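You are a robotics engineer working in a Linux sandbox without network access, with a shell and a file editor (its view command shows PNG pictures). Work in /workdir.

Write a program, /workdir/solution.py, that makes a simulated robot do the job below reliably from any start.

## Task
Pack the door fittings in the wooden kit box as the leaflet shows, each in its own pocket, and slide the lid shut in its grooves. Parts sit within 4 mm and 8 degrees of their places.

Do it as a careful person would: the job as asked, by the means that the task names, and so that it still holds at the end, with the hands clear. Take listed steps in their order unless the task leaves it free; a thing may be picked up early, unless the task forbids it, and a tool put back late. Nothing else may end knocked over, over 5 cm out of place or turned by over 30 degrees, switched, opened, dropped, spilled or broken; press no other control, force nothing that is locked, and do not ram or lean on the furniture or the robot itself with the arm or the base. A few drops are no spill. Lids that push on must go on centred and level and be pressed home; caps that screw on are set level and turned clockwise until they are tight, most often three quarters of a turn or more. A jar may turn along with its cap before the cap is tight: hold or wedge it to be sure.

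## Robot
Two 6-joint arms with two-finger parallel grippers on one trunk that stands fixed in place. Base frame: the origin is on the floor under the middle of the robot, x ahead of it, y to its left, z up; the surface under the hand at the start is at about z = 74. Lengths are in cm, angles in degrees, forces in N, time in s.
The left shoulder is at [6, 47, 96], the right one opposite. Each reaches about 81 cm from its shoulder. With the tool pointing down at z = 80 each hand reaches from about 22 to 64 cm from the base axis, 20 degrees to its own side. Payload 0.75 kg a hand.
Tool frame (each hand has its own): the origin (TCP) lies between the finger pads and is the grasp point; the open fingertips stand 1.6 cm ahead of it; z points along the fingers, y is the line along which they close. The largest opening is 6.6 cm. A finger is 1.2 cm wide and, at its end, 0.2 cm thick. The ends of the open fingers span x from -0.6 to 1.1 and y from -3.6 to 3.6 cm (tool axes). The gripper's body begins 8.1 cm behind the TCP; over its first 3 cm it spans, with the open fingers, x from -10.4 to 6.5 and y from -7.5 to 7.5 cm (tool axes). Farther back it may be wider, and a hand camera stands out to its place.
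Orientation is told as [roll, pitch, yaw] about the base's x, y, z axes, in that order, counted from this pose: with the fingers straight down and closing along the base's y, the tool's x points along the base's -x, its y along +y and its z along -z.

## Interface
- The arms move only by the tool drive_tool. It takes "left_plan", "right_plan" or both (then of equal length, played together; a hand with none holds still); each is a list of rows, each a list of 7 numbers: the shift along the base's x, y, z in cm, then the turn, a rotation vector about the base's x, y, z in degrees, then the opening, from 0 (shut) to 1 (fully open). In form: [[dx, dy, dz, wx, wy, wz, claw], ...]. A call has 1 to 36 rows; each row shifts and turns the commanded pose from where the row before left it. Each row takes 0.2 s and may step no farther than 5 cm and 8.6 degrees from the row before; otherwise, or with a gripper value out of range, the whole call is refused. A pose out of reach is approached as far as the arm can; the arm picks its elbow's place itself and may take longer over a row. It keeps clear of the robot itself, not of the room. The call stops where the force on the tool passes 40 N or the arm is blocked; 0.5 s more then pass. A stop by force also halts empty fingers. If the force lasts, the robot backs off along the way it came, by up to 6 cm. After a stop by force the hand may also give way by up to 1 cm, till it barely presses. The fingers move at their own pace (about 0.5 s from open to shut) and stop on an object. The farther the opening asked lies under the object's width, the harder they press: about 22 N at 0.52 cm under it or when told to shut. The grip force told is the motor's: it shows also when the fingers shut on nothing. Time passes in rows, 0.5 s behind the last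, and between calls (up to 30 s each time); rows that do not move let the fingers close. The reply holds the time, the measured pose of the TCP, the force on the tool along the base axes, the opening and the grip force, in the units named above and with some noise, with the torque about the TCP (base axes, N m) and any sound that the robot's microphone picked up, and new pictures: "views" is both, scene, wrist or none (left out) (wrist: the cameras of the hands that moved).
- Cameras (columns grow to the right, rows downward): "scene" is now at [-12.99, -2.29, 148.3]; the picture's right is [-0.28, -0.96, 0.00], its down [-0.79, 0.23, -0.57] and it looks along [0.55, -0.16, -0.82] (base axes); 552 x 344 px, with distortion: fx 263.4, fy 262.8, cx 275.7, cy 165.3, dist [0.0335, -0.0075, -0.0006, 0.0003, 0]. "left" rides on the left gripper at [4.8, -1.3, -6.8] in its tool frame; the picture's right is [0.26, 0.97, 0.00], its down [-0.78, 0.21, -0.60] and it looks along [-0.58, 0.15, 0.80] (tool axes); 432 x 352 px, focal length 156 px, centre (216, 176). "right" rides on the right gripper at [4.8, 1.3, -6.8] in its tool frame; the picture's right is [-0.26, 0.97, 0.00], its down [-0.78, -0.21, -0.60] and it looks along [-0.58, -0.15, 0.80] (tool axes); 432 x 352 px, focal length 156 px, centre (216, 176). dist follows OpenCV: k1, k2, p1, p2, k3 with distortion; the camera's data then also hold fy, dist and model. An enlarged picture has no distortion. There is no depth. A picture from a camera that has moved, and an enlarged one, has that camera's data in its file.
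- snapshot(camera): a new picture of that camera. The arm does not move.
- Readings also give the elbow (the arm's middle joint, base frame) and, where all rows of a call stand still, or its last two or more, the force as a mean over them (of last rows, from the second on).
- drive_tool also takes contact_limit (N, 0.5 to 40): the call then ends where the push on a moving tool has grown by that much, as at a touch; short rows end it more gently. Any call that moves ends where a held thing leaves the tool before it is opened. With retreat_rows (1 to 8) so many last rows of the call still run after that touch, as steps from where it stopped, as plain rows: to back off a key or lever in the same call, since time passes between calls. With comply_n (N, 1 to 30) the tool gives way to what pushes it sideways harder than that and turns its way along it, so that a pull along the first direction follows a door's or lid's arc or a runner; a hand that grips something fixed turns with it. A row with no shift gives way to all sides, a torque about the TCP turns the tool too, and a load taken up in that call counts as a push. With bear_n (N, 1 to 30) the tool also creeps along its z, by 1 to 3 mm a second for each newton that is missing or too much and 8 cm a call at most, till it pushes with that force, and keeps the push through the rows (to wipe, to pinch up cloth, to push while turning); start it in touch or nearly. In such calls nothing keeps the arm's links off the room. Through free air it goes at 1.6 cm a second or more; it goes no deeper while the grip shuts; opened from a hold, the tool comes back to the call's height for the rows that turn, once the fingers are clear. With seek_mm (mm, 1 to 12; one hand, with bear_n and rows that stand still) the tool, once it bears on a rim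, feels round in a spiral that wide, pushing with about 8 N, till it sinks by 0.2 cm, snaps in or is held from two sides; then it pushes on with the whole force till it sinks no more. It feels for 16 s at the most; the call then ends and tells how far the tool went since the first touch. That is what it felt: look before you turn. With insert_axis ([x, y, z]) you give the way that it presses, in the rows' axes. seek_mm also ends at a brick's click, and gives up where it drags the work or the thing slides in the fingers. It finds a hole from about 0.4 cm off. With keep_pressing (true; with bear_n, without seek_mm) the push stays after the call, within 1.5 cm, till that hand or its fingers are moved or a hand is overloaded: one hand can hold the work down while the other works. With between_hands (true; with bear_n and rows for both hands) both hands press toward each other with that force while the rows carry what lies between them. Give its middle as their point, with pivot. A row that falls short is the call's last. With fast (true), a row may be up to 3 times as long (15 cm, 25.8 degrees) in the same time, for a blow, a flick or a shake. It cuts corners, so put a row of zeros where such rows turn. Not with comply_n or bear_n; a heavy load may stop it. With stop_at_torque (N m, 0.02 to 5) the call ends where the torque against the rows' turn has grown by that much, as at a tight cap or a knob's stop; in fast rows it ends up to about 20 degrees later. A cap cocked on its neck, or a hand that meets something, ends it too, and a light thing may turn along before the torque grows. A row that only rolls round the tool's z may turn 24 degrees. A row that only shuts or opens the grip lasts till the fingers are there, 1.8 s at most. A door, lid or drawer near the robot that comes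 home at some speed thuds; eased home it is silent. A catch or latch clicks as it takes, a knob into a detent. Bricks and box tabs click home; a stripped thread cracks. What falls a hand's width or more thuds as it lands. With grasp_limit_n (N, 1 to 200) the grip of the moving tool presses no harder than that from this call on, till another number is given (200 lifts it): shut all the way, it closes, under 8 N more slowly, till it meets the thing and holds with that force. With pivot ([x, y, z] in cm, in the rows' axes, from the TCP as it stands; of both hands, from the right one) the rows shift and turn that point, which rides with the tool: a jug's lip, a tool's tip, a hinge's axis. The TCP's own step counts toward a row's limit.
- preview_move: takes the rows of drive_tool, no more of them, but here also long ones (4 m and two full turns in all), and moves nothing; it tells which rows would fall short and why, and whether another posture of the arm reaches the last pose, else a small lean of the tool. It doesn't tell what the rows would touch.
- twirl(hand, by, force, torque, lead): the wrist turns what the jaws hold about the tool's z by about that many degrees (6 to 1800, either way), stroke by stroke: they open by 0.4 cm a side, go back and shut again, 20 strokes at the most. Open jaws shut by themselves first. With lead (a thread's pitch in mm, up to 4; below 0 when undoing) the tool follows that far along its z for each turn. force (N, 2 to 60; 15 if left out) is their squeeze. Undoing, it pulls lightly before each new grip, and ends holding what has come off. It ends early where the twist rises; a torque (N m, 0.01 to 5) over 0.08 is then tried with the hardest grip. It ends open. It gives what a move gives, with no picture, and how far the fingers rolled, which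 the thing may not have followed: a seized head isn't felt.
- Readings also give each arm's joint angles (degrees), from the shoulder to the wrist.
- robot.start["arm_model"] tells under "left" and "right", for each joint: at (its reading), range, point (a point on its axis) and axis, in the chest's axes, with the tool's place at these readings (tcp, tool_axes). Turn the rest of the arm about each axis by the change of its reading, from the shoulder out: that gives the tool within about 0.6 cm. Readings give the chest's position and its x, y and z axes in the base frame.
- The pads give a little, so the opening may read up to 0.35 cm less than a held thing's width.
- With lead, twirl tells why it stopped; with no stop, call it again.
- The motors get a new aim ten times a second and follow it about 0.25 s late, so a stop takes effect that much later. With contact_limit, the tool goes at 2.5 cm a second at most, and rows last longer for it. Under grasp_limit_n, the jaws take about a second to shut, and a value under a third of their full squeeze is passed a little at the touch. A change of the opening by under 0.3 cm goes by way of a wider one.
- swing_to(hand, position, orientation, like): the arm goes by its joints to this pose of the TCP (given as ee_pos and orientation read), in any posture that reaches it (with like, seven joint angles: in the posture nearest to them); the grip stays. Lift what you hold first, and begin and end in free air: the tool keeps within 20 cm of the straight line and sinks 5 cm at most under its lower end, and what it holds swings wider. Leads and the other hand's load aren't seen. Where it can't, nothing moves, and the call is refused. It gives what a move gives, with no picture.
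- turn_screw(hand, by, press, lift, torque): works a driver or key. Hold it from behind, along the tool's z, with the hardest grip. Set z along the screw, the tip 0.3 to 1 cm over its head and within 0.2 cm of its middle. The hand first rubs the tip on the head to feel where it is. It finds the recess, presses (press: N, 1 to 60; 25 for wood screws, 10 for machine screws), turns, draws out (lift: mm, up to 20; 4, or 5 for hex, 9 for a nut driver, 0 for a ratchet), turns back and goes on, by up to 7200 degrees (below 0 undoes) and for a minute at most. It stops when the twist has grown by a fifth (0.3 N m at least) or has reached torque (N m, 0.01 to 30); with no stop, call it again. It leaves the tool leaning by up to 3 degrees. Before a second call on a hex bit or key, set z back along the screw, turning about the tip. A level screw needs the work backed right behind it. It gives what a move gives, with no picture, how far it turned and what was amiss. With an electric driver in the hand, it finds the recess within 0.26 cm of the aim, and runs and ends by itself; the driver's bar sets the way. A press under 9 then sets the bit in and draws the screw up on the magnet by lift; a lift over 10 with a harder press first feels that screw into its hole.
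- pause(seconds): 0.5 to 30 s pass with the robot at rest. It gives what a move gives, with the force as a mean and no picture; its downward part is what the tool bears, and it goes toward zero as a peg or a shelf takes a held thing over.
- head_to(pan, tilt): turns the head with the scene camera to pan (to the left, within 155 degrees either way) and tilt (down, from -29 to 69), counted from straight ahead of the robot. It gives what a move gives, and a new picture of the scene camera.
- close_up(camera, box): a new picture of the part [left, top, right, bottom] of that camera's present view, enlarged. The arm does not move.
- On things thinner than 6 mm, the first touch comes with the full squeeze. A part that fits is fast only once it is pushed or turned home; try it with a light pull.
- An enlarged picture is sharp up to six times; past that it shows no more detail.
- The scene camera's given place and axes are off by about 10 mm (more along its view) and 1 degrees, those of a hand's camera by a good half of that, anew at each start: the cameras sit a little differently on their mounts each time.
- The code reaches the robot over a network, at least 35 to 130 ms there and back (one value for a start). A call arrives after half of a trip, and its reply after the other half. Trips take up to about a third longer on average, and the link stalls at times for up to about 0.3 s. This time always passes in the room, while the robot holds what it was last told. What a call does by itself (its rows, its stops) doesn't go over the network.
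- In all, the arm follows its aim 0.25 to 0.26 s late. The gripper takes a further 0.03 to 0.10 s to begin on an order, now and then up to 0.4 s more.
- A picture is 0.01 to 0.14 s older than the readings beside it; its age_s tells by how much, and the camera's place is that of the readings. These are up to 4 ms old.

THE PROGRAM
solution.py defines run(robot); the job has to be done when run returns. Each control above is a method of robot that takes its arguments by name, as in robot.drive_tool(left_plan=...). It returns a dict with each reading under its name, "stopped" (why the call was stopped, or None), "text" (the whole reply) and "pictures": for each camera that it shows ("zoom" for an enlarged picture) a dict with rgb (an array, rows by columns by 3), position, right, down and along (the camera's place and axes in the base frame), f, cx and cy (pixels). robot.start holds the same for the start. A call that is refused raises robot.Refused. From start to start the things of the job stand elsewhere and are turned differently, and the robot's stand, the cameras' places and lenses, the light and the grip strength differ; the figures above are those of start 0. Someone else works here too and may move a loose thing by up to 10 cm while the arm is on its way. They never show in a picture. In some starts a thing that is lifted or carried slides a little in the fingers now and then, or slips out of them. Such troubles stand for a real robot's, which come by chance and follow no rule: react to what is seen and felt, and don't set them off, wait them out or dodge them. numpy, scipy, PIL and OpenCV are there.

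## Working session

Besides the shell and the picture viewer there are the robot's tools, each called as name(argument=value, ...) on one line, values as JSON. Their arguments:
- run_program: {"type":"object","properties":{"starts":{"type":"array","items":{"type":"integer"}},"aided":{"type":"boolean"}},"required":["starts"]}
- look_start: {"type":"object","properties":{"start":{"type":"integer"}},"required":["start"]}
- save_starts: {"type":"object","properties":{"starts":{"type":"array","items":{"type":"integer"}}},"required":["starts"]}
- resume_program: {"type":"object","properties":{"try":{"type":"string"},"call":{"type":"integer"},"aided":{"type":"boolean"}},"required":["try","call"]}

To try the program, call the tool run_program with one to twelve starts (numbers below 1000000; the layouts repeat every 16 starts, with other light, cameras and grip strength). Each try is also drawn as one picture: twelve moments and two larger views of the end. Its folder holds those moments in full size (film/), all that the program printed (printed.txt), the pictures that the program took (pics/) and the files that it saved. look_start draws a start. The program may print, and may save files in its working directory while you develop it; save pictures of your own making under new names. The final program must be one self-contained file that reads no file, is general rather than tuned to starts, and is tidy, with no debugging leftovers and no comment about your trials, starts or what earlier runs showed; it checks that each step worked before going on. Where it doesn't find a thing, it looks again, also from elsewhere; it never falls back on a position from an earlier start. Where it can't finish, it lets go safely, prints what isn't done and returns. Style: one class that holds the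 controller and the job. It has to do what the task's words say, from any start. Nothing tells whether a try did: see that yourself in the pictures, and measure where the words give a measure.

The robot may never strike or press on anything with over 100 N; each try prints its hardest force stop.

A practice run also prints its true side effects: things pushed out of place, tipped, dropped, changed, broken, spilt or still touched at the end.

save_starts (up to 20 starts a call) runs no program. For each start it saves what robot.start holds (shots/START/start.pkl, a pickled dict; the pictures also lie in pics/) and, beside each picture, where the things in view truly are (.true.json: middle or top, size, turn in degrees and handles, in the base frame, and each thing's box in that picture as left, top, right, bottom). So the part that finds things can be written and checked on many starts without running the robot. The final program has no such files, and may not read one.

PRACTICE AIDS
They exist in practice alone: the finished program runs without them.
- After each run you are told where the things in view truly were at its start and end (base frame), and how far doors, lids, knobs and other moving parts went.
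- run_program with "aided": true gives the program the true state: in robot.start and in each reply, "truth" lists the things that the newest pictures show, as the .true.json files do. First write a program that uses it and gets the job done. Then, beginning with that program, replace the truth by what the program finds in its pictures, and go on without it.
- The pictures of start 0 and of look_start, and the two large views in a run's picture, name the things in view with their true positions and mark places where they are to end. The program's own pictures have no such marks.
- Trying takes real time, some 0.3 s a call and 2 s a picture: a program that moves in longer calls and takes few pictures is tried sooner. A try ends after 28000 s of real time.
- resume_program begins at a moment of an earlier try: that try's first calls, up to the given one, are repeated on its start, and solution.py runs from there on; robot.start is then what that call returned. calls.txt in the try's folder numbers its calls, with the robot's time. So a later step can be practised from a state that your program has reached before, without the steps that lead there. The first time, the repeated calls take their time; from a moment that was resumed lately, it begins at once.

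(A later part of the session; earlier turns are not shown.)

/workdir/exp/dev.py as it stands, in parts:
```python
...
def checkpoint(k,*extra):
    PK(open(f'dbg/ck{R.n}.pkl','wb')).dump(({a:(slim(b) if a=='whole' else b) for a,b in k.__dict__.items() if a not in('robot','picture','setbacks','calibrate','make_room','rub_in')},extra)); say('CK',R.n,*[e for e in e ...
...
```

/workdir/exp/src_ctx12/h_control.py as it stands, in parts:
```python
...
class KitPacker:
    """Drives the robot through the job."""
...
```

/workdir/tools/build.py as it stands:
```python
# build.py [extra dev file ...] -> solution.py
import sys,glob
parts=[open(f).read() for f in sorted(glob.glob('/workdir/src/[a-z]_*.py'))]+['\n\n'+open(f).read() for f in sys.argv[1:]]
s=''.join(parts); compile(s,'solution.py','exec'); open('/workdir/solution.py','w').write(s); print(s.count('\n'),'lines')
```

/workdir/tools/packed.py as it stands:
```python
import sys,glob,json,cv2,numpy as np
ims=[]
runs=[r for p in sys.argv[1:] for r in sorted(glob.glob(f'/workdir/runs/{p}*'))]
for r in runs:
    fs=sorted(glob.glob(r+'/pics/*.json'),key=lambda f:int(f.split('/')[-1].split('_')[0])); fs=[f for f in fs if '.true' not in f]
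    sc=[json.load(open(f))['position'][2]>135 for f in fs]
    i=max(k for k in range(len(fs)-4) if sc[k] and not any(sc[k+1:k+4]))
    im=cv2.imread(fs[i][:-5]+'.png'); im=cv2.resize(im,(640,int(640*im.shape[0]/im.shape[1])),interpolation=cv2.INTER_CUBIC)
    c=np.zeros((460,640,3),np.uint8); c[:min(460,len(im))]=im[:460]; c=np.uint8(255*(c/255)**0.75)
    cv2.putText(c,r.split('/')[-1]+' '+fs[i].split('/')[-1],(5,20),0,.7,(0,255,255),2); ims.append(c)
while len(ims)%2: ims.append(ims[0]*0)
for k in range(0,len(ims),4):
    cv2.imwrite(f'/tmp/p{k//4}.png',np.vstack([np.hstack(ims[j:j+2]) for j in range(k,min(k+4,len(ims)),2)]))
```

View /tmp/p0.png

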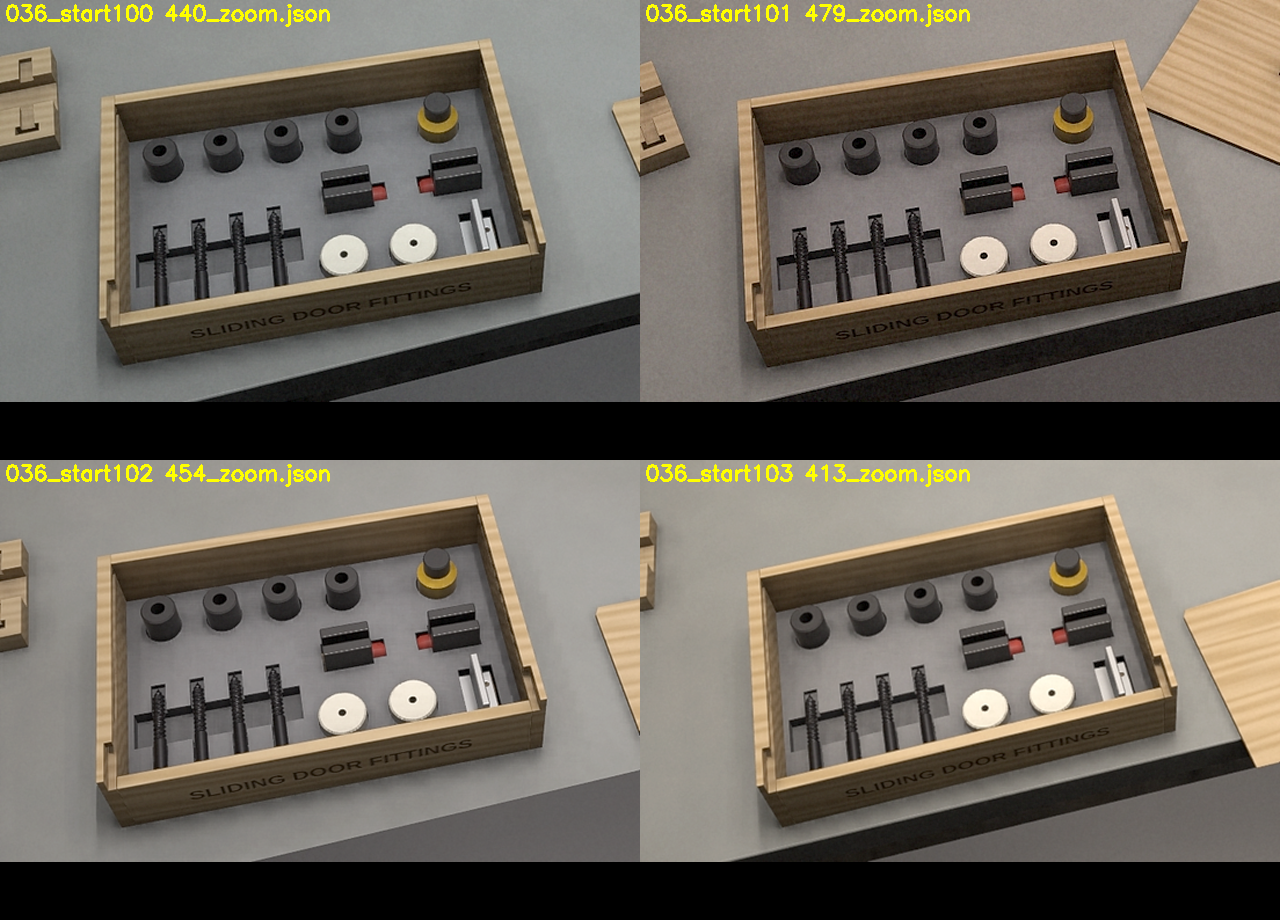

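View /tmp/p1.png

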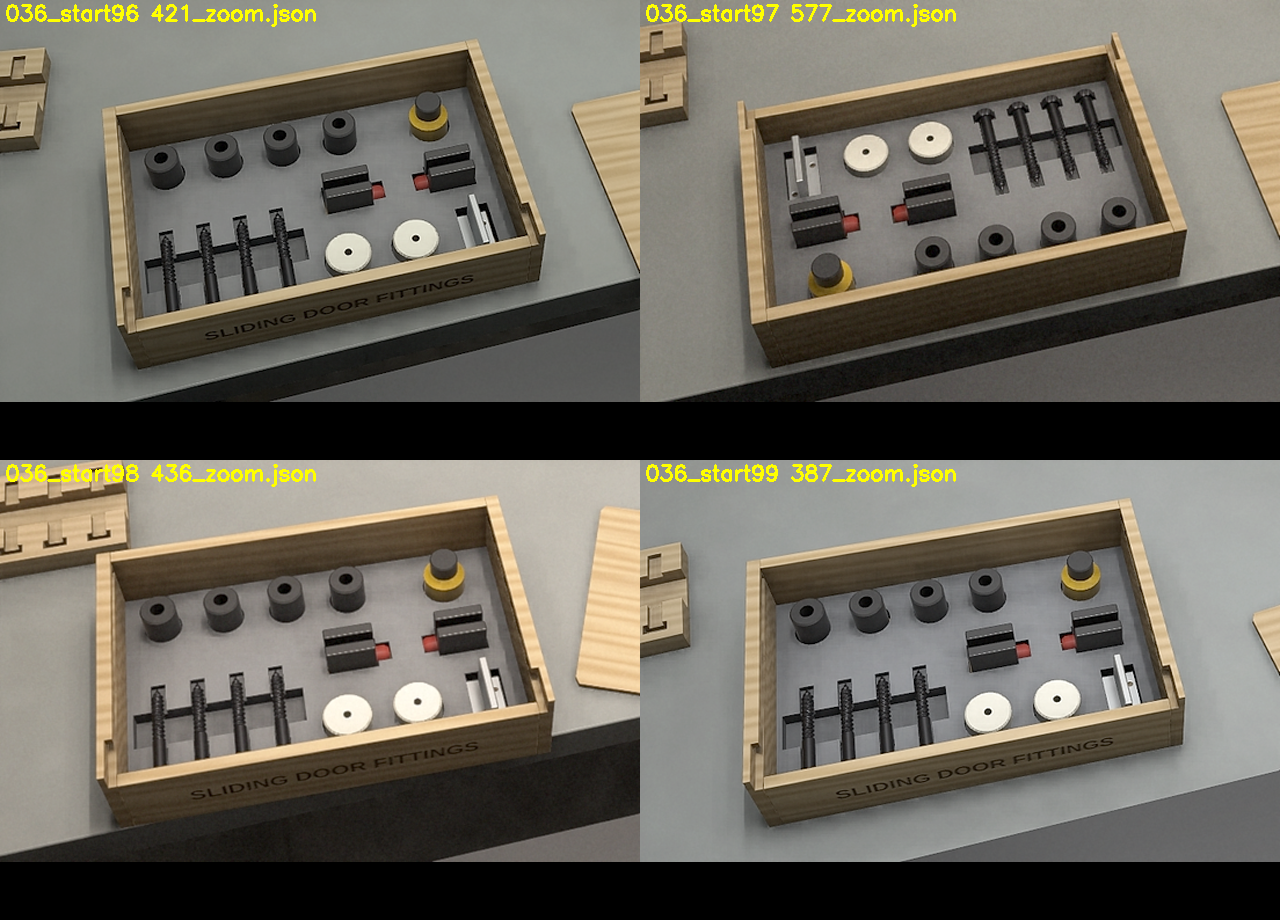

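```bash
cd /workdir; cat src/f_planning.py; ls runs/036_start97/pics | grep png | awk -F_ '$1>150 && $1<340' | tr '\n' ' '
```

```text
# ---------------------------------------------------------------- planning

class Chart:
    """Values on a grid of the table; rows run along x and columns along y."""

    def __init__(self, low, high, cell, value):
        self.low, self.cell = np.array(low, float), cell
        self.values = np.full(np.ceil((np.array(high) - self.low) / cell).astype(int), value, np.float32)

    def cells(self, points):
        cells = ((np.asarray(points)[..., :2] - self.low) / self.cell).astype(int)
        return tuple(np.clip(cells[..., k], 0, self.values.shape[k] - 1) for k in (0, 1))

    def at(self, points):
        return self.values[self.cells(points)]

    def with_values(self, values):
        chart = Chart(self.low, self.low, self.cell, 0)
        chart.values = values
        return chart

    def spots(self):
        return self.low + self.cell * (np.moveaxis(np.indices(self.values.shape), 0, -1) + 0.5)


class Ground(Chart):
    """The heights of all that stands round a place, to tell how much room a hand would have."""
    MARGINS = np.array([0.1, 0.25, 0.45, 0.7, 1.1])

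    def __init__(self, things, clutter, middle, half=20.0, cell=0.1):
        super().__init__(middle[:2] - half, middle[:2] + half, cell, 0)
        spots = self.spots()
        self.values[:] = clutter.at(spots)
        for thing in things:
            for piece in thing.kind.shape.pieces:
                rows, columns = self.cells(carry(thing.pose, piece.corners))
                part = np.s_[rows.min():rows.max() + 1, columns.min():columns.max() + 1]
                tops = piece.tops(thing.pose, spots[part].reshape(-1, 2))
                self.values[part] = np.maximum(self.values[part], tops.reshape(spots[part].shape[:2]))
        self.grown = [cv2.dilate(self.values, cv2.getStructuringElement(cv2.MORPH_ELLIPSE, (size, size)))
                      for size in 2 * np.round(self.MARGINS / cell).astype(int) + 1]

    def room(self, tools, openings):
        """The margin that the hand keeps at each of many poses; zero where it would hit something."""
        rooms = np.zeros(len(tools))
        for first in range(0, len(tools), 400):
            some = np.s_[first:first + 400]
            points = hand_at(openings[some]) @ tools[some, :3, :3].transpose(0, 2, 1) + tools[some, None, :3, 3]
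            cells = self.cells(points)
            for margin, heights in zip(self.MARGINS, self.grown):
                rooms[some][(points[..., 2] > heights[cells] - 0.2).all(1)] = margin
        return rooms

    def lift(self, points):
        """How far points must rise to clear everything below and beside them."""
        return (self.grown[-1][self.cells(points)] - points[:, 2]).max()


class Site:
    """Places where a thing may be, and what each grip would cost there with each arm.

    poses holds one row for each place, of poses that all count as the same.
    A grip costs more where it is like one of the shunned poses of the tool.
    """

    def __init__(self, arms, poses, grips, widths, ground, fussy=1.0, shunned=()):
        tools = poses[:, :, None] @ grips
        tilt = np.degrees(np.arccos(np.clip(-tools[..., 2, 2], -1, 1)))
        roll = np.degrees(np.arcsin(np.minimum(np.abs(tools[..., 2, 1]), 1)))
        usable = (tilt < 62) & (roll < 38)
        strains = np.full((len(arms),) + usable.shape, np.inf)
        strains[:, usable] = [arm.strain(tools[usable]) for arm in arms]
        usable &= strains.min(0) < 1
        rooms = np.zeros(usable.shape)
        rooms[usable] = ground.room(tools[usable], np.broadcast_to(widths, usable.shape)[usable] + SLACK)
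        turns = np.array([turned_by(tools, arm.pose) for arm in arms])
        costs = (4 * strains ** 2 + 20 * np.maximum(strains - 0.8, 0) + 0.4 * (1 - np.cos(np.radians(turns)))
                 + fussy * (tilt / 25) ** 2 + (roll / 18) ** 2 + 0.6 / np.maximum(rooms, 0.01) - 0.5)
        for tool in shunned:
            costs += 5 * ((norm(tools[..., :3, 3] - tool[:3, 3]) < 3) & (turned_by(tools, tool) < 25))
        costs[(strains >= 1) | (rooms == 0)] = np.inf
        self.poses, self.widths, self.rooms = poses, widths, rooms
        self.choices, self.costs = costs.argmin(2), costs.min(2)

    def pose(self, arm, place, grip):
        return self.poses[place, self.choices[arm, place, grip]]

    def room(self, arm, place, grip):
        return self.rooms[place, self.choices[arm, place, grip], grip]


class Move:
    """The first leg of the cheapest way from a start to an end, by way of stages where a thing is gripped anew."""
    REGRIP = 7.0

    def __init__(self, arms, kind, start, end, stages=()):
        sites = [end] + list(stages)
        costs = np.concatenate([site.costs for site in sites], 1)
        places = [(site, place) for site in sites for place in range(len(site.poses))]
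        staged = np.array([site is not end for site, _ in places])
        onward = np.where(staged, np.inf, 0.0)
        for _ in range(4 if stages else 0):
            by_grip = (costs + onward[:, None]).min(1, keepdims=True) + kind.costs
            onward = np.where(staged, (costs + by_grip).min((0, 2)) + self.REGRIP, 0.0)
        total = start.costs + kind.costs + costs + onward[:, None]
        arm, place, grip = np.unravel_index(total.argmin(), total.shape)
        site, place = places[place]
        self.cost, self.arm, self.final = total.min(), arms[arm], site is end
        self.grip, self.width = kind.grips[grip], kind.widths[grip]
        self.start, self.goal = start.pose(arm, 0, grip), site.pose(arm, place, grip)
        spare = start.room(arm, 0, grip) * (0.4 if abs((self.start @ self.grip)[2, 1]) > 0.1 else 1.0)
        self.opening = min(start.widths[grip] + SLACK + spare, 6.6)
151_right.png 152_zoom.png 157_right.png 158_zoom.png 161_right.png 162_zoom.png 166_left.png 167_zoom.png 171_left.png 173_zoom.png 180_right.png 182_zoom.png 186_right.png 187_zoom.png 188_right.png 189_zoom.png 194_right.png 195_zoom.png 198_right.png 199_zoom.png 202_left.png 204_zoom.png 207_left.png 208_zoom.png 213_left.png 214_zoom.png 219_left.png 220_zoom.png 221_left.png 222_zoom.png 226_left.png 227_zoom.png 230_left.png 231_zoom.png 235_right.png 236_zoom.png 239_right.png 240_zoom.png 243_right.png 244_zoom.png 253_scene.png 254_zoom.png 255_zoom.png 256_zoom.png 257_zoom.png 259_right.png 260_zoom.png 265_right.png 266_zoom.png 269_right.png 271_zoom.png 278_scene.png 279_zoom.png 280_zoom.png 281_zoom.png 282_zoom.png 284_right.png 285_zoom.png 288_right.png 289_zoom.png 292_right.png 293_zoom.png 302_scene.png 303_zoom.png 304_zoom.png 305_zoom.png 306_zoom.png 308_right.png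 309_zoom.png 312_right.png 313_zoom.png 314_right.png 315_zoom.png 320_right.png 321_zoom.png 325_right.png 326_zoom.png 334_scene.png 335_zoom.png 336_zoom.png 337_zoom.png 338_zoom.png 
```

```bash
cd /workdir; cat >> exp/e7.py <<'E'
_aim=KitPacker.aim_at
def aim_at(s,arm,seat,doubt=.3):
    try: return _aim(s,arm,seat,doubt)
    except _T: checkpoint(s,'aim',arm.side,seat); raise
KitPacker.aim_at=aim_at
E
echo '{}' > dev.json; python3 tools/build.py exp/dev.py exp/e7.py; rm -rf runs/02[0-9]_*/pics runs/03[0-3]_*/pics; df -h . | tail -1
```

```text
2637 lines
/dev/vda        252G   29G   53G  35% /
```

run_program(starts=[97,113,120,121,122,123,124,125], aided=true)

```text
start 97: the program ran to its end; ended at 1251 s after 598 calls; force stops 0; side effects: none; picture: runs/037_start97/film.png
truly, at the start (base frame, cm): wooden kit box middle [61.1, -4.4, 77.4], turned 88.0 degrees; sliding lid middle [36.2, -4.5, 75.2], turned -89.0 degrees; wall spacer middle [33.6, 21.5, 75.9], turned 154.0 degrees; wall spacer middle [43.5, 19.3, 75.9], turned -159.0 degrees; wall spacer middle [30.0, 15.2, 75.9], turned -120.0 degrees; wall spacer middle [43.0, 13.7, 75.9], turned -45.0 degrees; coach screw middle [33.9, 26.9, 74.6], turned -97.0 degrees; coach screw middle [62.2, 20.8, 74.6], turned -103.0 degrees; coach screw middle [49.0, 32.7, 74.6], turned -79.0 degrees; coach screw middle [61.3, 13.4, 74.6], turned -86.0 degrees; track stop middle [52.4, -30.0, 75.8], turned -150.0 degrees; track stop middle [61.0, -37.4, 75.8], turned 142.0 degrees; anti-jump disc middle [46.0, -33.1, 74.9], turned 157.0 degrees; anti-jump disc middle [65.0, -29.3, 74.9], turned -58.0 degrees; floor guide middle [50.9, -23.9, 75.7], turned 114.0 degrees; wax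 pot middle [37.0, -32.5, 76.3], turned -146.0 degrees
truly, at the end (base frame, cm): wooden kit box middle [34.8, -8.0, 77.4], turned 86.0 degrees; sliding lid middle [35.2, -8.1, 80.8], turned -94.0 degrees; wall spacer middle [28.8, -14.1, 76.5], turned -155.0 degrees; wall spacer middle [29.2, -9.7, 76.5], turned 124.0 degrees; wall spacer middle [28.7, -18.8, 76.5], turned 14.0 degrees; wall spacer middle [29.6, -5.0, 76.5], turned 40.0 degrees; coach screw middle [38.2, -11.7, 76.0], turned 86.0 degrees; track stop middle [35.3, 1.8, 76.4], turned -94.0 degrees; track stop middle [34.8, -5.3, 76.4], turned 86.0 degrees; anti-jump disc middle [40.3, -7.2, 76.1], turned -177.0 degrees; anti-jump disc middle [40.6, -2.1, 76.1], turned -26.0 degrees; floor guide middle [40.8, 2.8, 76.3], turned -94.0 degrees; wax pot middle [30.3, 2.4, 76.9], turned -47.0 degrees
Setback: the wax pot is not where it was
Setback: the floor guide lies badly in the fingers
Setback: the floor guide lies badly in the fingers
Setback: the floor guide lies badly in the fingers
Setback: the track stop lies badly in the fingers

start 113: the program ran to its end; ended at 1070 s after 500 calls; force stops 0; side effects: none; picture: runs/037_start113/film.png
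truly, at the start (base frame, cm): wooden kit box middle [61.1, -4.4, 77.4], turned 88.0 degrees; sliding lid middle [36.2, -4.5, 75.2], turned -89.0 degrees; wall spacer middle [33.6, 21.5, 75.9], turned 154.0 degrees; wall spacer middle [43.5, 19.3, 75.9], turned -159.0 degrees; wall spacer middle [30.0, 15.2, 75.9], turned -120.0 degrees; wall spacer middle [43.0, 13.7, 75.9], turned -45.0 degrees; coach screw middle [33.9, 26.9, 74.6], turned -97.0 degrees; coach screw middle [62.2, 20.8, 74.6], turned -103.0 degrees; coach screw middle [49.0, 32.7, 74.6], turned -79.0 degrees; coach screw middle [61.3, 13.4, 74.6], turned -86.0 degrees; track stop middle [52.4, -30.0, 75.8], turned -150.0 degrees; track stop middle [61.0, -37.4, 75.8], turned 142.0 degrees; anti-jump disc middle [46.0, -33.1, 74.9], turned 157.0 degrees; anti-jump disc middle [65.0, -29.3, 74.9], turned -58.0 degrees; floor guide middle [50.9, -23.9, 75.7], turned 114.0 degrees; wax pot middle [37.0, -32.5, 76.3], turned -146.0 degrees
truly, at the end (base frame, cm): wooden kit box middle [34.9, -8.3, 77.4], turned 87.0 degrees; sliding lid middle [35.3, -8.4, 80.8], turned -93.0 degrees; wall spacer middle [28.9, -19.3, 76.5], turned -144.0 degrees; wall spacer middle [29.1, -14.6, 76.5], turned -168.0 degrees; wall spacer middle [29.3, -10.0, 76.5], turned 165.0 degrees; wall spacer middle [29.4, -5.5, 76.5], turned -135.0 degrees; coach screw middle [38.4, -11.9, 76.0], turned 88.0 degrees; track stop middle [35.1, 1.5, 76.4], turned -93.0 degrees; track stop middle [34.8, -5.7, 76.4], turned 88.0 degrees; anti-jump disc middle [40.2, -7.4, 76.1], turned 74.0 degrees; anti-jump disc middle [40.4, -2.3, 76.1], turned -32.0 degrees; floor guide middle [40.6, 2.7, 76.3], turned 87.0 degrees;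 wax pot middle [30.0, 1.9, 76.9], turned 127.0 degrees
Setback: stopped in row 12 (right hand): the held thing left the tool; the commanded pose is now the measured one

start 120: the program ran to its end; ended at 827 s after 383 calls; force stops 0; side effects: none; picture: runs/037_start120/film.png
truly, at the start (base frame, cm): wooden kit box middle [59.0, -6.5, 77.4], turned -85.0 degrees; sliding lid middle [37.2, -4.0, 75.2], turned -91.0 degrees; wall spacer middle [33.6, 16.6, 75.9], turned -40.0 degrees; wall spacer middle [71.1, 20.9, 75.9], turned 149.0 degrees; wall spacer middle [45.4, 18.4, 75.9], turned -1.0 degrees; wall spacer middle [39.9, 19.2, 75.9], turned -46.0 degrees; coach screw middle [29.1, 19.5, 74.6], turned 1.0 degrees; coach screw middle [64.7, 16.9, 74.6], turned 28.0 degrees; coach screw middle [46.3, 29.2, 74.6], turned 166.0 degrees; coach screw middle [33.0, 28.5, 74.6], turned -168.0 degrees; track stop middle [31.0, -23.4, 75.8], turned 19.0 degrees; track stop middle [69.3, -44.9, 75.8], turned 50.0 degrees; anti-jump disc middle [43.7, -28.5, 74.9], turned -30.0 degrees; anti-jump disc middle [46.2, -34.8, 74.9], turned 140.0 degrees; floor guide middle [64.1, -28.5, 75.7], turned -45.0 degrees; wax pot middle [28.9, -38.3, 76.3], turned 108.0 degrees
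truly, at the end (base frame, cm): wooden kit box middle [47.9, -8.4, 77.4], turned -89.0 degrees; sliding lid middle [47.5, -8.3, 80.8], turned -89.0 degrees; wall spacer middle [53.4, -6.3, 76.5], turned -124.0 degrees; wall spacer middle [53.4, -10.8, 76.5], turned -175.0 degrees; wall spacer middle [53.1, 2.9, 76.5], turned -134.0 degrees; wall spacer middle [53.3, -1.6, 76.5], turned -74.0 degrees; track stop middle [48.1, -11.1, 76.4], turned -89.0 degrees; wax pot middle [53.2, -18.4, 76.9], turned 40.0 degrees
Setback: the wax pot is not where it was

start 121: the program ran to its end; ended at 806 s after 397 calls; force stops 0; side effects: none; picture: runs/037_start121/film.png
truly, at the start (base frame, cm): wooden kit box middle [58.2, 7.2, 77.4], turned -92.0 degrees; sliding lid middle [36.7, 5.4, 75.2], turned -90.0 degrees; wall spacer middle [30.9, 37.7, 75.9], turned 80.0 degrees; wall spacer middle [32.4, 31.0, 75.9], turned -169.0 degrees; wall spacer middle [64.1, 25.8, 75.9], turned -176.0 degrees; wall spacer middle [44.1, 37.8, 75.9], turned -133.0 degrees; coach screw middle [53.0, 40.0, 76.0], turned -92.0 degrees; coach screw middle [60.0, 38.9, 74.6], turned -171.0 degrees; coach screw middle [42.2, 25.7, 74.6], turned -44.0 degrees; coach screw middle [63.1, 31.2, 74.6], turned 79.0 degrees; track stop middle [72.9, -17.4, 75.8], turned -11.0 degrees; track stop middle [45.0, -19.6, 75.8], turned -51.0 degrees; anti-jump disc middle [55.3, -12.2, 74.9], turned -39.0 degrees; anti-jump disc middle [61.0, -31.5, 74.9], turned 88.0 degrees; floor guide middle [56.8, -22.0, 75.7], turned 39.0 degrees; wax pot middle [44.5, -32.0, 76.3], turned -101.0 degrees
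truly, at the end (base frame, cm): wooden kit box middle [47.9, -2.5, 77.4], turned -87.0 degrees; sliding lid middle [47.5, -2.4, 80.8], turned -87.0 degrees; wall spacer middle [53.3, -0.2, 76.5], turned 71.0 degrees; wall spacer middle [53.1, 4.4, 76.5], turned 167.0 degrees; wall spacer middle [53.5, -4.7, 76.5], turned -171.0 degrees; wall spacer middle [52.9, 9.1, 76.5], turned 86.0 degrees; coach screw middle [43.8, 6.3, 76.0], turned -87.0 degrees; coach screw middle [43.7, 9.1, 76.0], turned -87.0 degrees; track stop middle [48.5, -12.3, 76.4], turned 93.0 degrees; track stop middle [48.2, -5.1, 76.4], turned -87.0 degrees; anti-jump disc middle [42.9, -9.1, 76.1], turned 97.0 degrees; anti-jump disc middle [42.6, -4.0, 76.1], turned 120.0 degrees; floor guide middle [43.3, -14.1, 76.3], turned -88.0 degrees; wax pot middle [53.7, -12.2, 76.9], turned -33.0 degrees
Setback: the box is not where it was

start 122: the program ran to its end; ended at 814 s after 385 calls; force stops 0; side effects: none; picture: runs/037_start122/film.png
truly, at the start (base frame, cm): wooden kit box middle [59.6, 6.9, 77.4], turned -96.0 degrees; sliding lid middle [36.5, 7.3, 75.2], turned -90.0 degrees; wall spacer middle [31.1, 40.8, 75.9], turned -1.0 degrees; wall spacer middle [44.7, 35.6, 75.9], turned 11.0 degrees; wall spacer middle [44.0, 29.2, 75.9], turned -8.0 degrees; wall spacer middle [37.0, 25.5, 75.9], turned 27.0 degrees; coach screw middle [31.3, 27.2, 74.6], turned -3.0 degrees; coach screw middle [55.3, 41.7, 74.6], turned 86.0 degrees; coach screw middle [35.0, 34.3, 74.6], turned -76.0 degrees; coach screw middle [61.5, 31.3, 74.6], turned -49.0 degrees; track stop middle [53.0, -13.5, 75.8], turned -121.0 degrees; track stop middle [68.7, -18.1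, 75.8], turned -11.0 degrees; anti-jump disc middle [44.4, -29.8, 74.9], turned -13.0 degrees; anti-jump disc middle [42.5, -17.9, 74.9], turned -13.0 degrees; floor guide middle [51.8, -23.4, 75.7], turned 158.0 degrees; wax pot middle [36.5, -12.0, 76.3], turned 153.0 degrees
truly, at the end (base frame, cm): wooden kit box middle [48.7, -5.3, 77.4], turned -87.0 degrees; sliding lid middle [48.3, -5.2, 80.8], turned -87.0 degrees; wall spacer middle [54.3, -7.5, 76.5], turned -20.0 degrees; wall spacer middle [53.8, 1.6, 76.5], turned -15.0 degrees; wall spacer middle [53.5, 6.2, 76.5], turned -144.0 degrees; wall spacer middle [54.1, -2.9, 76.5], turned 37.0 degrees; coach screw middle [44.8, -2.1, 76.0], turned -86.0 degrees; coach screw middle [44.5, 6.3, 76.0], turned -87.0 degrees; coach screw middle [44.5, 3.5, 76.0], turned -87.0 degrees; track stop middle [49.0, -8.0, 76.4], turned -87.0 degrees; track stop middle [49.4, -15.2, 76.4], turned 93.0 degrees; anti-jump disc middle [43.7, -11.9, 76.1], turned 6.0 degrees; anti-jump disc middle [43.5, -6.8, 76.1], turned -7.0 degrees; floor guide middle [44.1, -16.9, 76.3], turned 93.0 degrees; wax pot middle [54.5, -15.0, 76.9], turned -124.0 degrees

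start 123: the program ran to its end; ended at 817 s after 387 calls; force stops 0; side effects: none; picture: runs/037_start123/film.png
truly, at the start (base frame, cm): wooden kit box middle [61.3, 8.1, 77.4], turned -93.0 degrees; sliding lid middle [38.0, 5.5, 75.2], turned -98.0 degrees; wall spacer middle [29.3, 28.8, 75.9], turned 140.0 degrees; wall spacer middle [45.3, 25.0, 75.9], turned 97.0 degrees; wall spacer middle [35.8, 27.1, 75.9], turned 115.0 degrees; wall spacer middle [41.4, 37.3, 75.9], turned 145.0 degrees; coach screw middle [53.6, 41.5, 74.6], turned 106.0 degrees; coach screw middle [43.2, 29.9, 74.6], turned 75.0 degrees; coach screw middle [62.7, 30.7, 74.6], turned 6.0 degrees; coach screw middle [32.5, 39.1, 74.6], turned 60.0 degrees; track stop middle [57.0, -12.6, 75.8], turned -8.0 degrees; track stop middle [51.6, -23.5, 75.8], turned 44.0 degrees; anti-jump disc middle [46.5, -15.3, 74.9], turned 62.0 degrees; anti-jump disc middle [40.4, -29.8, 74.9], turned -32.0 degrees; floor guide middle [38.2, -18.3, 75.7], turned 40.0 degrees; wax pot middle [31.6, -33.3, 76.3], turned -164.0 degrees
truly, at the end (base frame, cm): wooden kit box middle [48.2, -1.4, 77.4], turned -88.0 degrees; sliding lid middle [47.8, -1.3, 80.8], turned -88.0 degrees; wall spacer middle [53.8, -3.7, 76.5], turned 80.0 degrees; wall spacer middle [53.3, 10.1, 76.5], turned -40.0 degrees; wall spacer middle [53.6, 0.9, 76.5], turned 110.0 degrees; wall spacer middle [53.4, 5.5, 76.5], turned 118.0 degrees; coach screw middle [44.4, 1.8, 76.0], turned -88.0 degrees; coach screw middle [44.1, 10.3, 76.0], turned -89.0 degrees; track stop middle [48.7, -11.2, 76.4], turned 91.0 degrees; track stop middle [48.5, -4.0, 76.4], turned -88.0 degrees; anti-jump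 disc middle [43.2, -7.8, 76.1], turned 101.0 degrees; anti-jump disc middle [42.9, -2.8, 76.1], turned 3.0 degrees; floor guide middle [43.4, -12.8, 76.3], turned -88.0 degrees; wax pot middle [53.9, -11.2, 76.9], turned -92.0 degrees

start 124: the program ran to its end; ended at 1374 s after 250 calls; force stops 0; side effects: none; picture: runs/037_start124/film.png
truly, at the start (base frame, cm): wooden kit box middle [59.5, -11.7, 77.4], turned -83.0 degrees; sliding lid middle [36.9, -10.7, 75.2], turned -91.0 degrees; wall spacer middle [35.2, 16.1, 75.9], turned 121.0 degrees; wall spacer middle [30.9, 9.8, 75.9], turned 144.0 degrees; wall spacer middle [47.3, 22.8, 75.9], turned 111.0 degrees; wall spacer middle [41.3, 8.7, 75.9], turned 110.0 degrees; coach screw middle [38.6, 23.6, 74.6], turned 89.0 degrees; coach screw middle [42.6, 15.1, 74.6], turned 70.0 degrees; coach screw middle [67.3, 12.3, 74.6], turned -48.0 degrees; coach screw middle [46.0, 27.8, 74.6], turned -88.0 degrees; track stop middle [55.8, -34.9, 75.8], turned -31.0 degrees; track stop middle [63.6, -40.8, 75.8], turned -102.0 degrees; anti-jump disc middle [49.3, -42.9, 74.9], turned 127.0 degrees; anti-jump disc middle [31.5, -31.3, 74.9], turned -99.0 degrees; floor guide middle [37.5, -47.1, 75.7], turned 168.0 degrees; wax pot middle [41.3, -40.8, 76.3], turned 0.0 degrees
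truly, at the end (base frame, cm): wooden kit box middle [59.5, -11.7, 77.4], turned -83.0 degrees; sliding lid middle [36.9, -10.7, 75.2], turned -91.0 degrees; wall spacer middle [35.2, 16.1, 75.9], turned 121.0 degrees; wall spacer middle [30.9, 9.8, 75.9], turned 144.0 degrees; wall spacer middle [47.3, 22.8, 75.9], turned 111.0 degrees; wall spacer middle [41.3, 8.7, 75.9], turned 110.0 degrees; coach screw middle [38.6, 23.6, 74.6], turned 89.0 degrees; coach screw middle [42.6, 15.1, 74.6], turned 70.0 degrees; coach screw middle [67.3, 12.3, 74.6], turned -48.0 degrees; coach screw middle [46.0, 27.8, 74.6], turned -88.0 degrees; track stop middle [55.8, -34.9, 75.8], turned -31.0 degrees; track stop middle [63.6, -40.8, 75.8], turned -102.0 degrees; anti-jump disc middle [49.3, -42.9, 74.9], turned 127.0 degrees; anti-jump disc middle [31.5, -31.3, 74.9], turned -99.0 degrees; floor guide middle [37.5, -47.1, 75.7], turned 168.0 degrees; wax pot middle [41.3, -40.8, 76.3], turned 0.0 degrees
Setback: the box is not to be seen
Setback: the box is not to be seen
Setback: the box is not to be seen
Setback: the box is not to be seen
Setback: the box is not to be seen
Setback: the box is not to be seen
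Setback: the box is not to be seen
Setback: the box is not to be seen
Not done: the lid is not shut. Still to be packed: 4 x coach screw, 1 x floor guide, 2 x anti-jump disc, 2 x track stop, 1 x wax pot, 4 x wall spacer.
Last trouble: the box is not to be seen.

start 125: the program ran to its end; ended at 883 s after 415 calls; force stops 0; side effects: none; picture: runs/037_start125/film.png
truly, at the start (base frame, cm): wooden kit box middle [54.8, 6.8, 77.4], turned -95.0 degrees; sliding lid middle [32.5, 5.1, 75.2], turned -87.0 degrees; wall spacer middle [26.7, 24.8, 75.9], turned -16.0 degrees; wall spacer middle [26.7, 33.0, 75.9], turned -55.0 degrees; wall spacer middle [32.6, 26.5, 75.9], turned -110.0 degrees; wall spacer middle [26.8, 39.0, 75.9], turned -61.0 degrees; coach screw middle [48.2, 42.6, 76.0], turned -90.0 degrees; coach screw middle [37.5, 38.3, 74.6], turned -87.0 degrees; coach screw middle [55.8, 36.5, 74.6], turned 160.0 degrees; coach screw middle [42.6, 29.7, 74.6], turned -126.0 degrees; track stop middle [41.7, -28.8, 75.8], turned -48.0 degrees; track stop middle [50.1, -14.1, 75.8], turned -121.0 degrees; anti-jump disc middle [29.6, -28.0, 74.9], turned 158.0 degrees; anti-jump disc middle [70.1, -19.8, 74.9], turned -106.0 degrees; floor guide middle [41.2, -17.7, 75.7], turned 92.0 degrees; wax pot middle [28.0, -19.4, 76.3], turned 145.0 degrees
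truly, at the end (base frame, cm): wooden kit box middle [48.0, 1.6, 77.4], turned -87.0 degrees; sliding lid middle [47.6, 1.7, 80.8], turned -87.0 degrees; wall spacer middle [53.3, 3.9, 76.5], turned -27.0 degrees; wall spacer middle [52.9, 13.1, 76.5], turned 169.0 degrees; wall spacer middle [53.1, 8.6, 76.5], turned -134.0 degrees; wall spacer middle [53.5, -0.7, 76.5], turned -170.0 degrees; coach screw middle [43.9, 7.6, 76.0], turned -87.0 degrees; coach screw middle [44.2, 4.8, 76.0], turned -87.0 degrees; track stop middle [48.3, -1.1, 76.4], turned -87.0 degrees; track stop middle [48.6, -8.3, 76.4], turned 93.0 degrees; anti-jump disc middle [42.7, 0.1, 76.1], turned 168.0 degrees; anti-jump disc middle [43.0, -4.9, 76.1], turned 55.0 degrees; floor guide middle [43.3, -9.9, 76.3], turned 93.0 degrees; wax pot middle [53.7, -8.2, 76.9], turned -150.0 degrees; screw rest middle [48.1, 37.5, 75.0], turned -89.0 degrees; nylon wheel middle [29.0, -80.5, 74.9], turned -90.0 degrees
```

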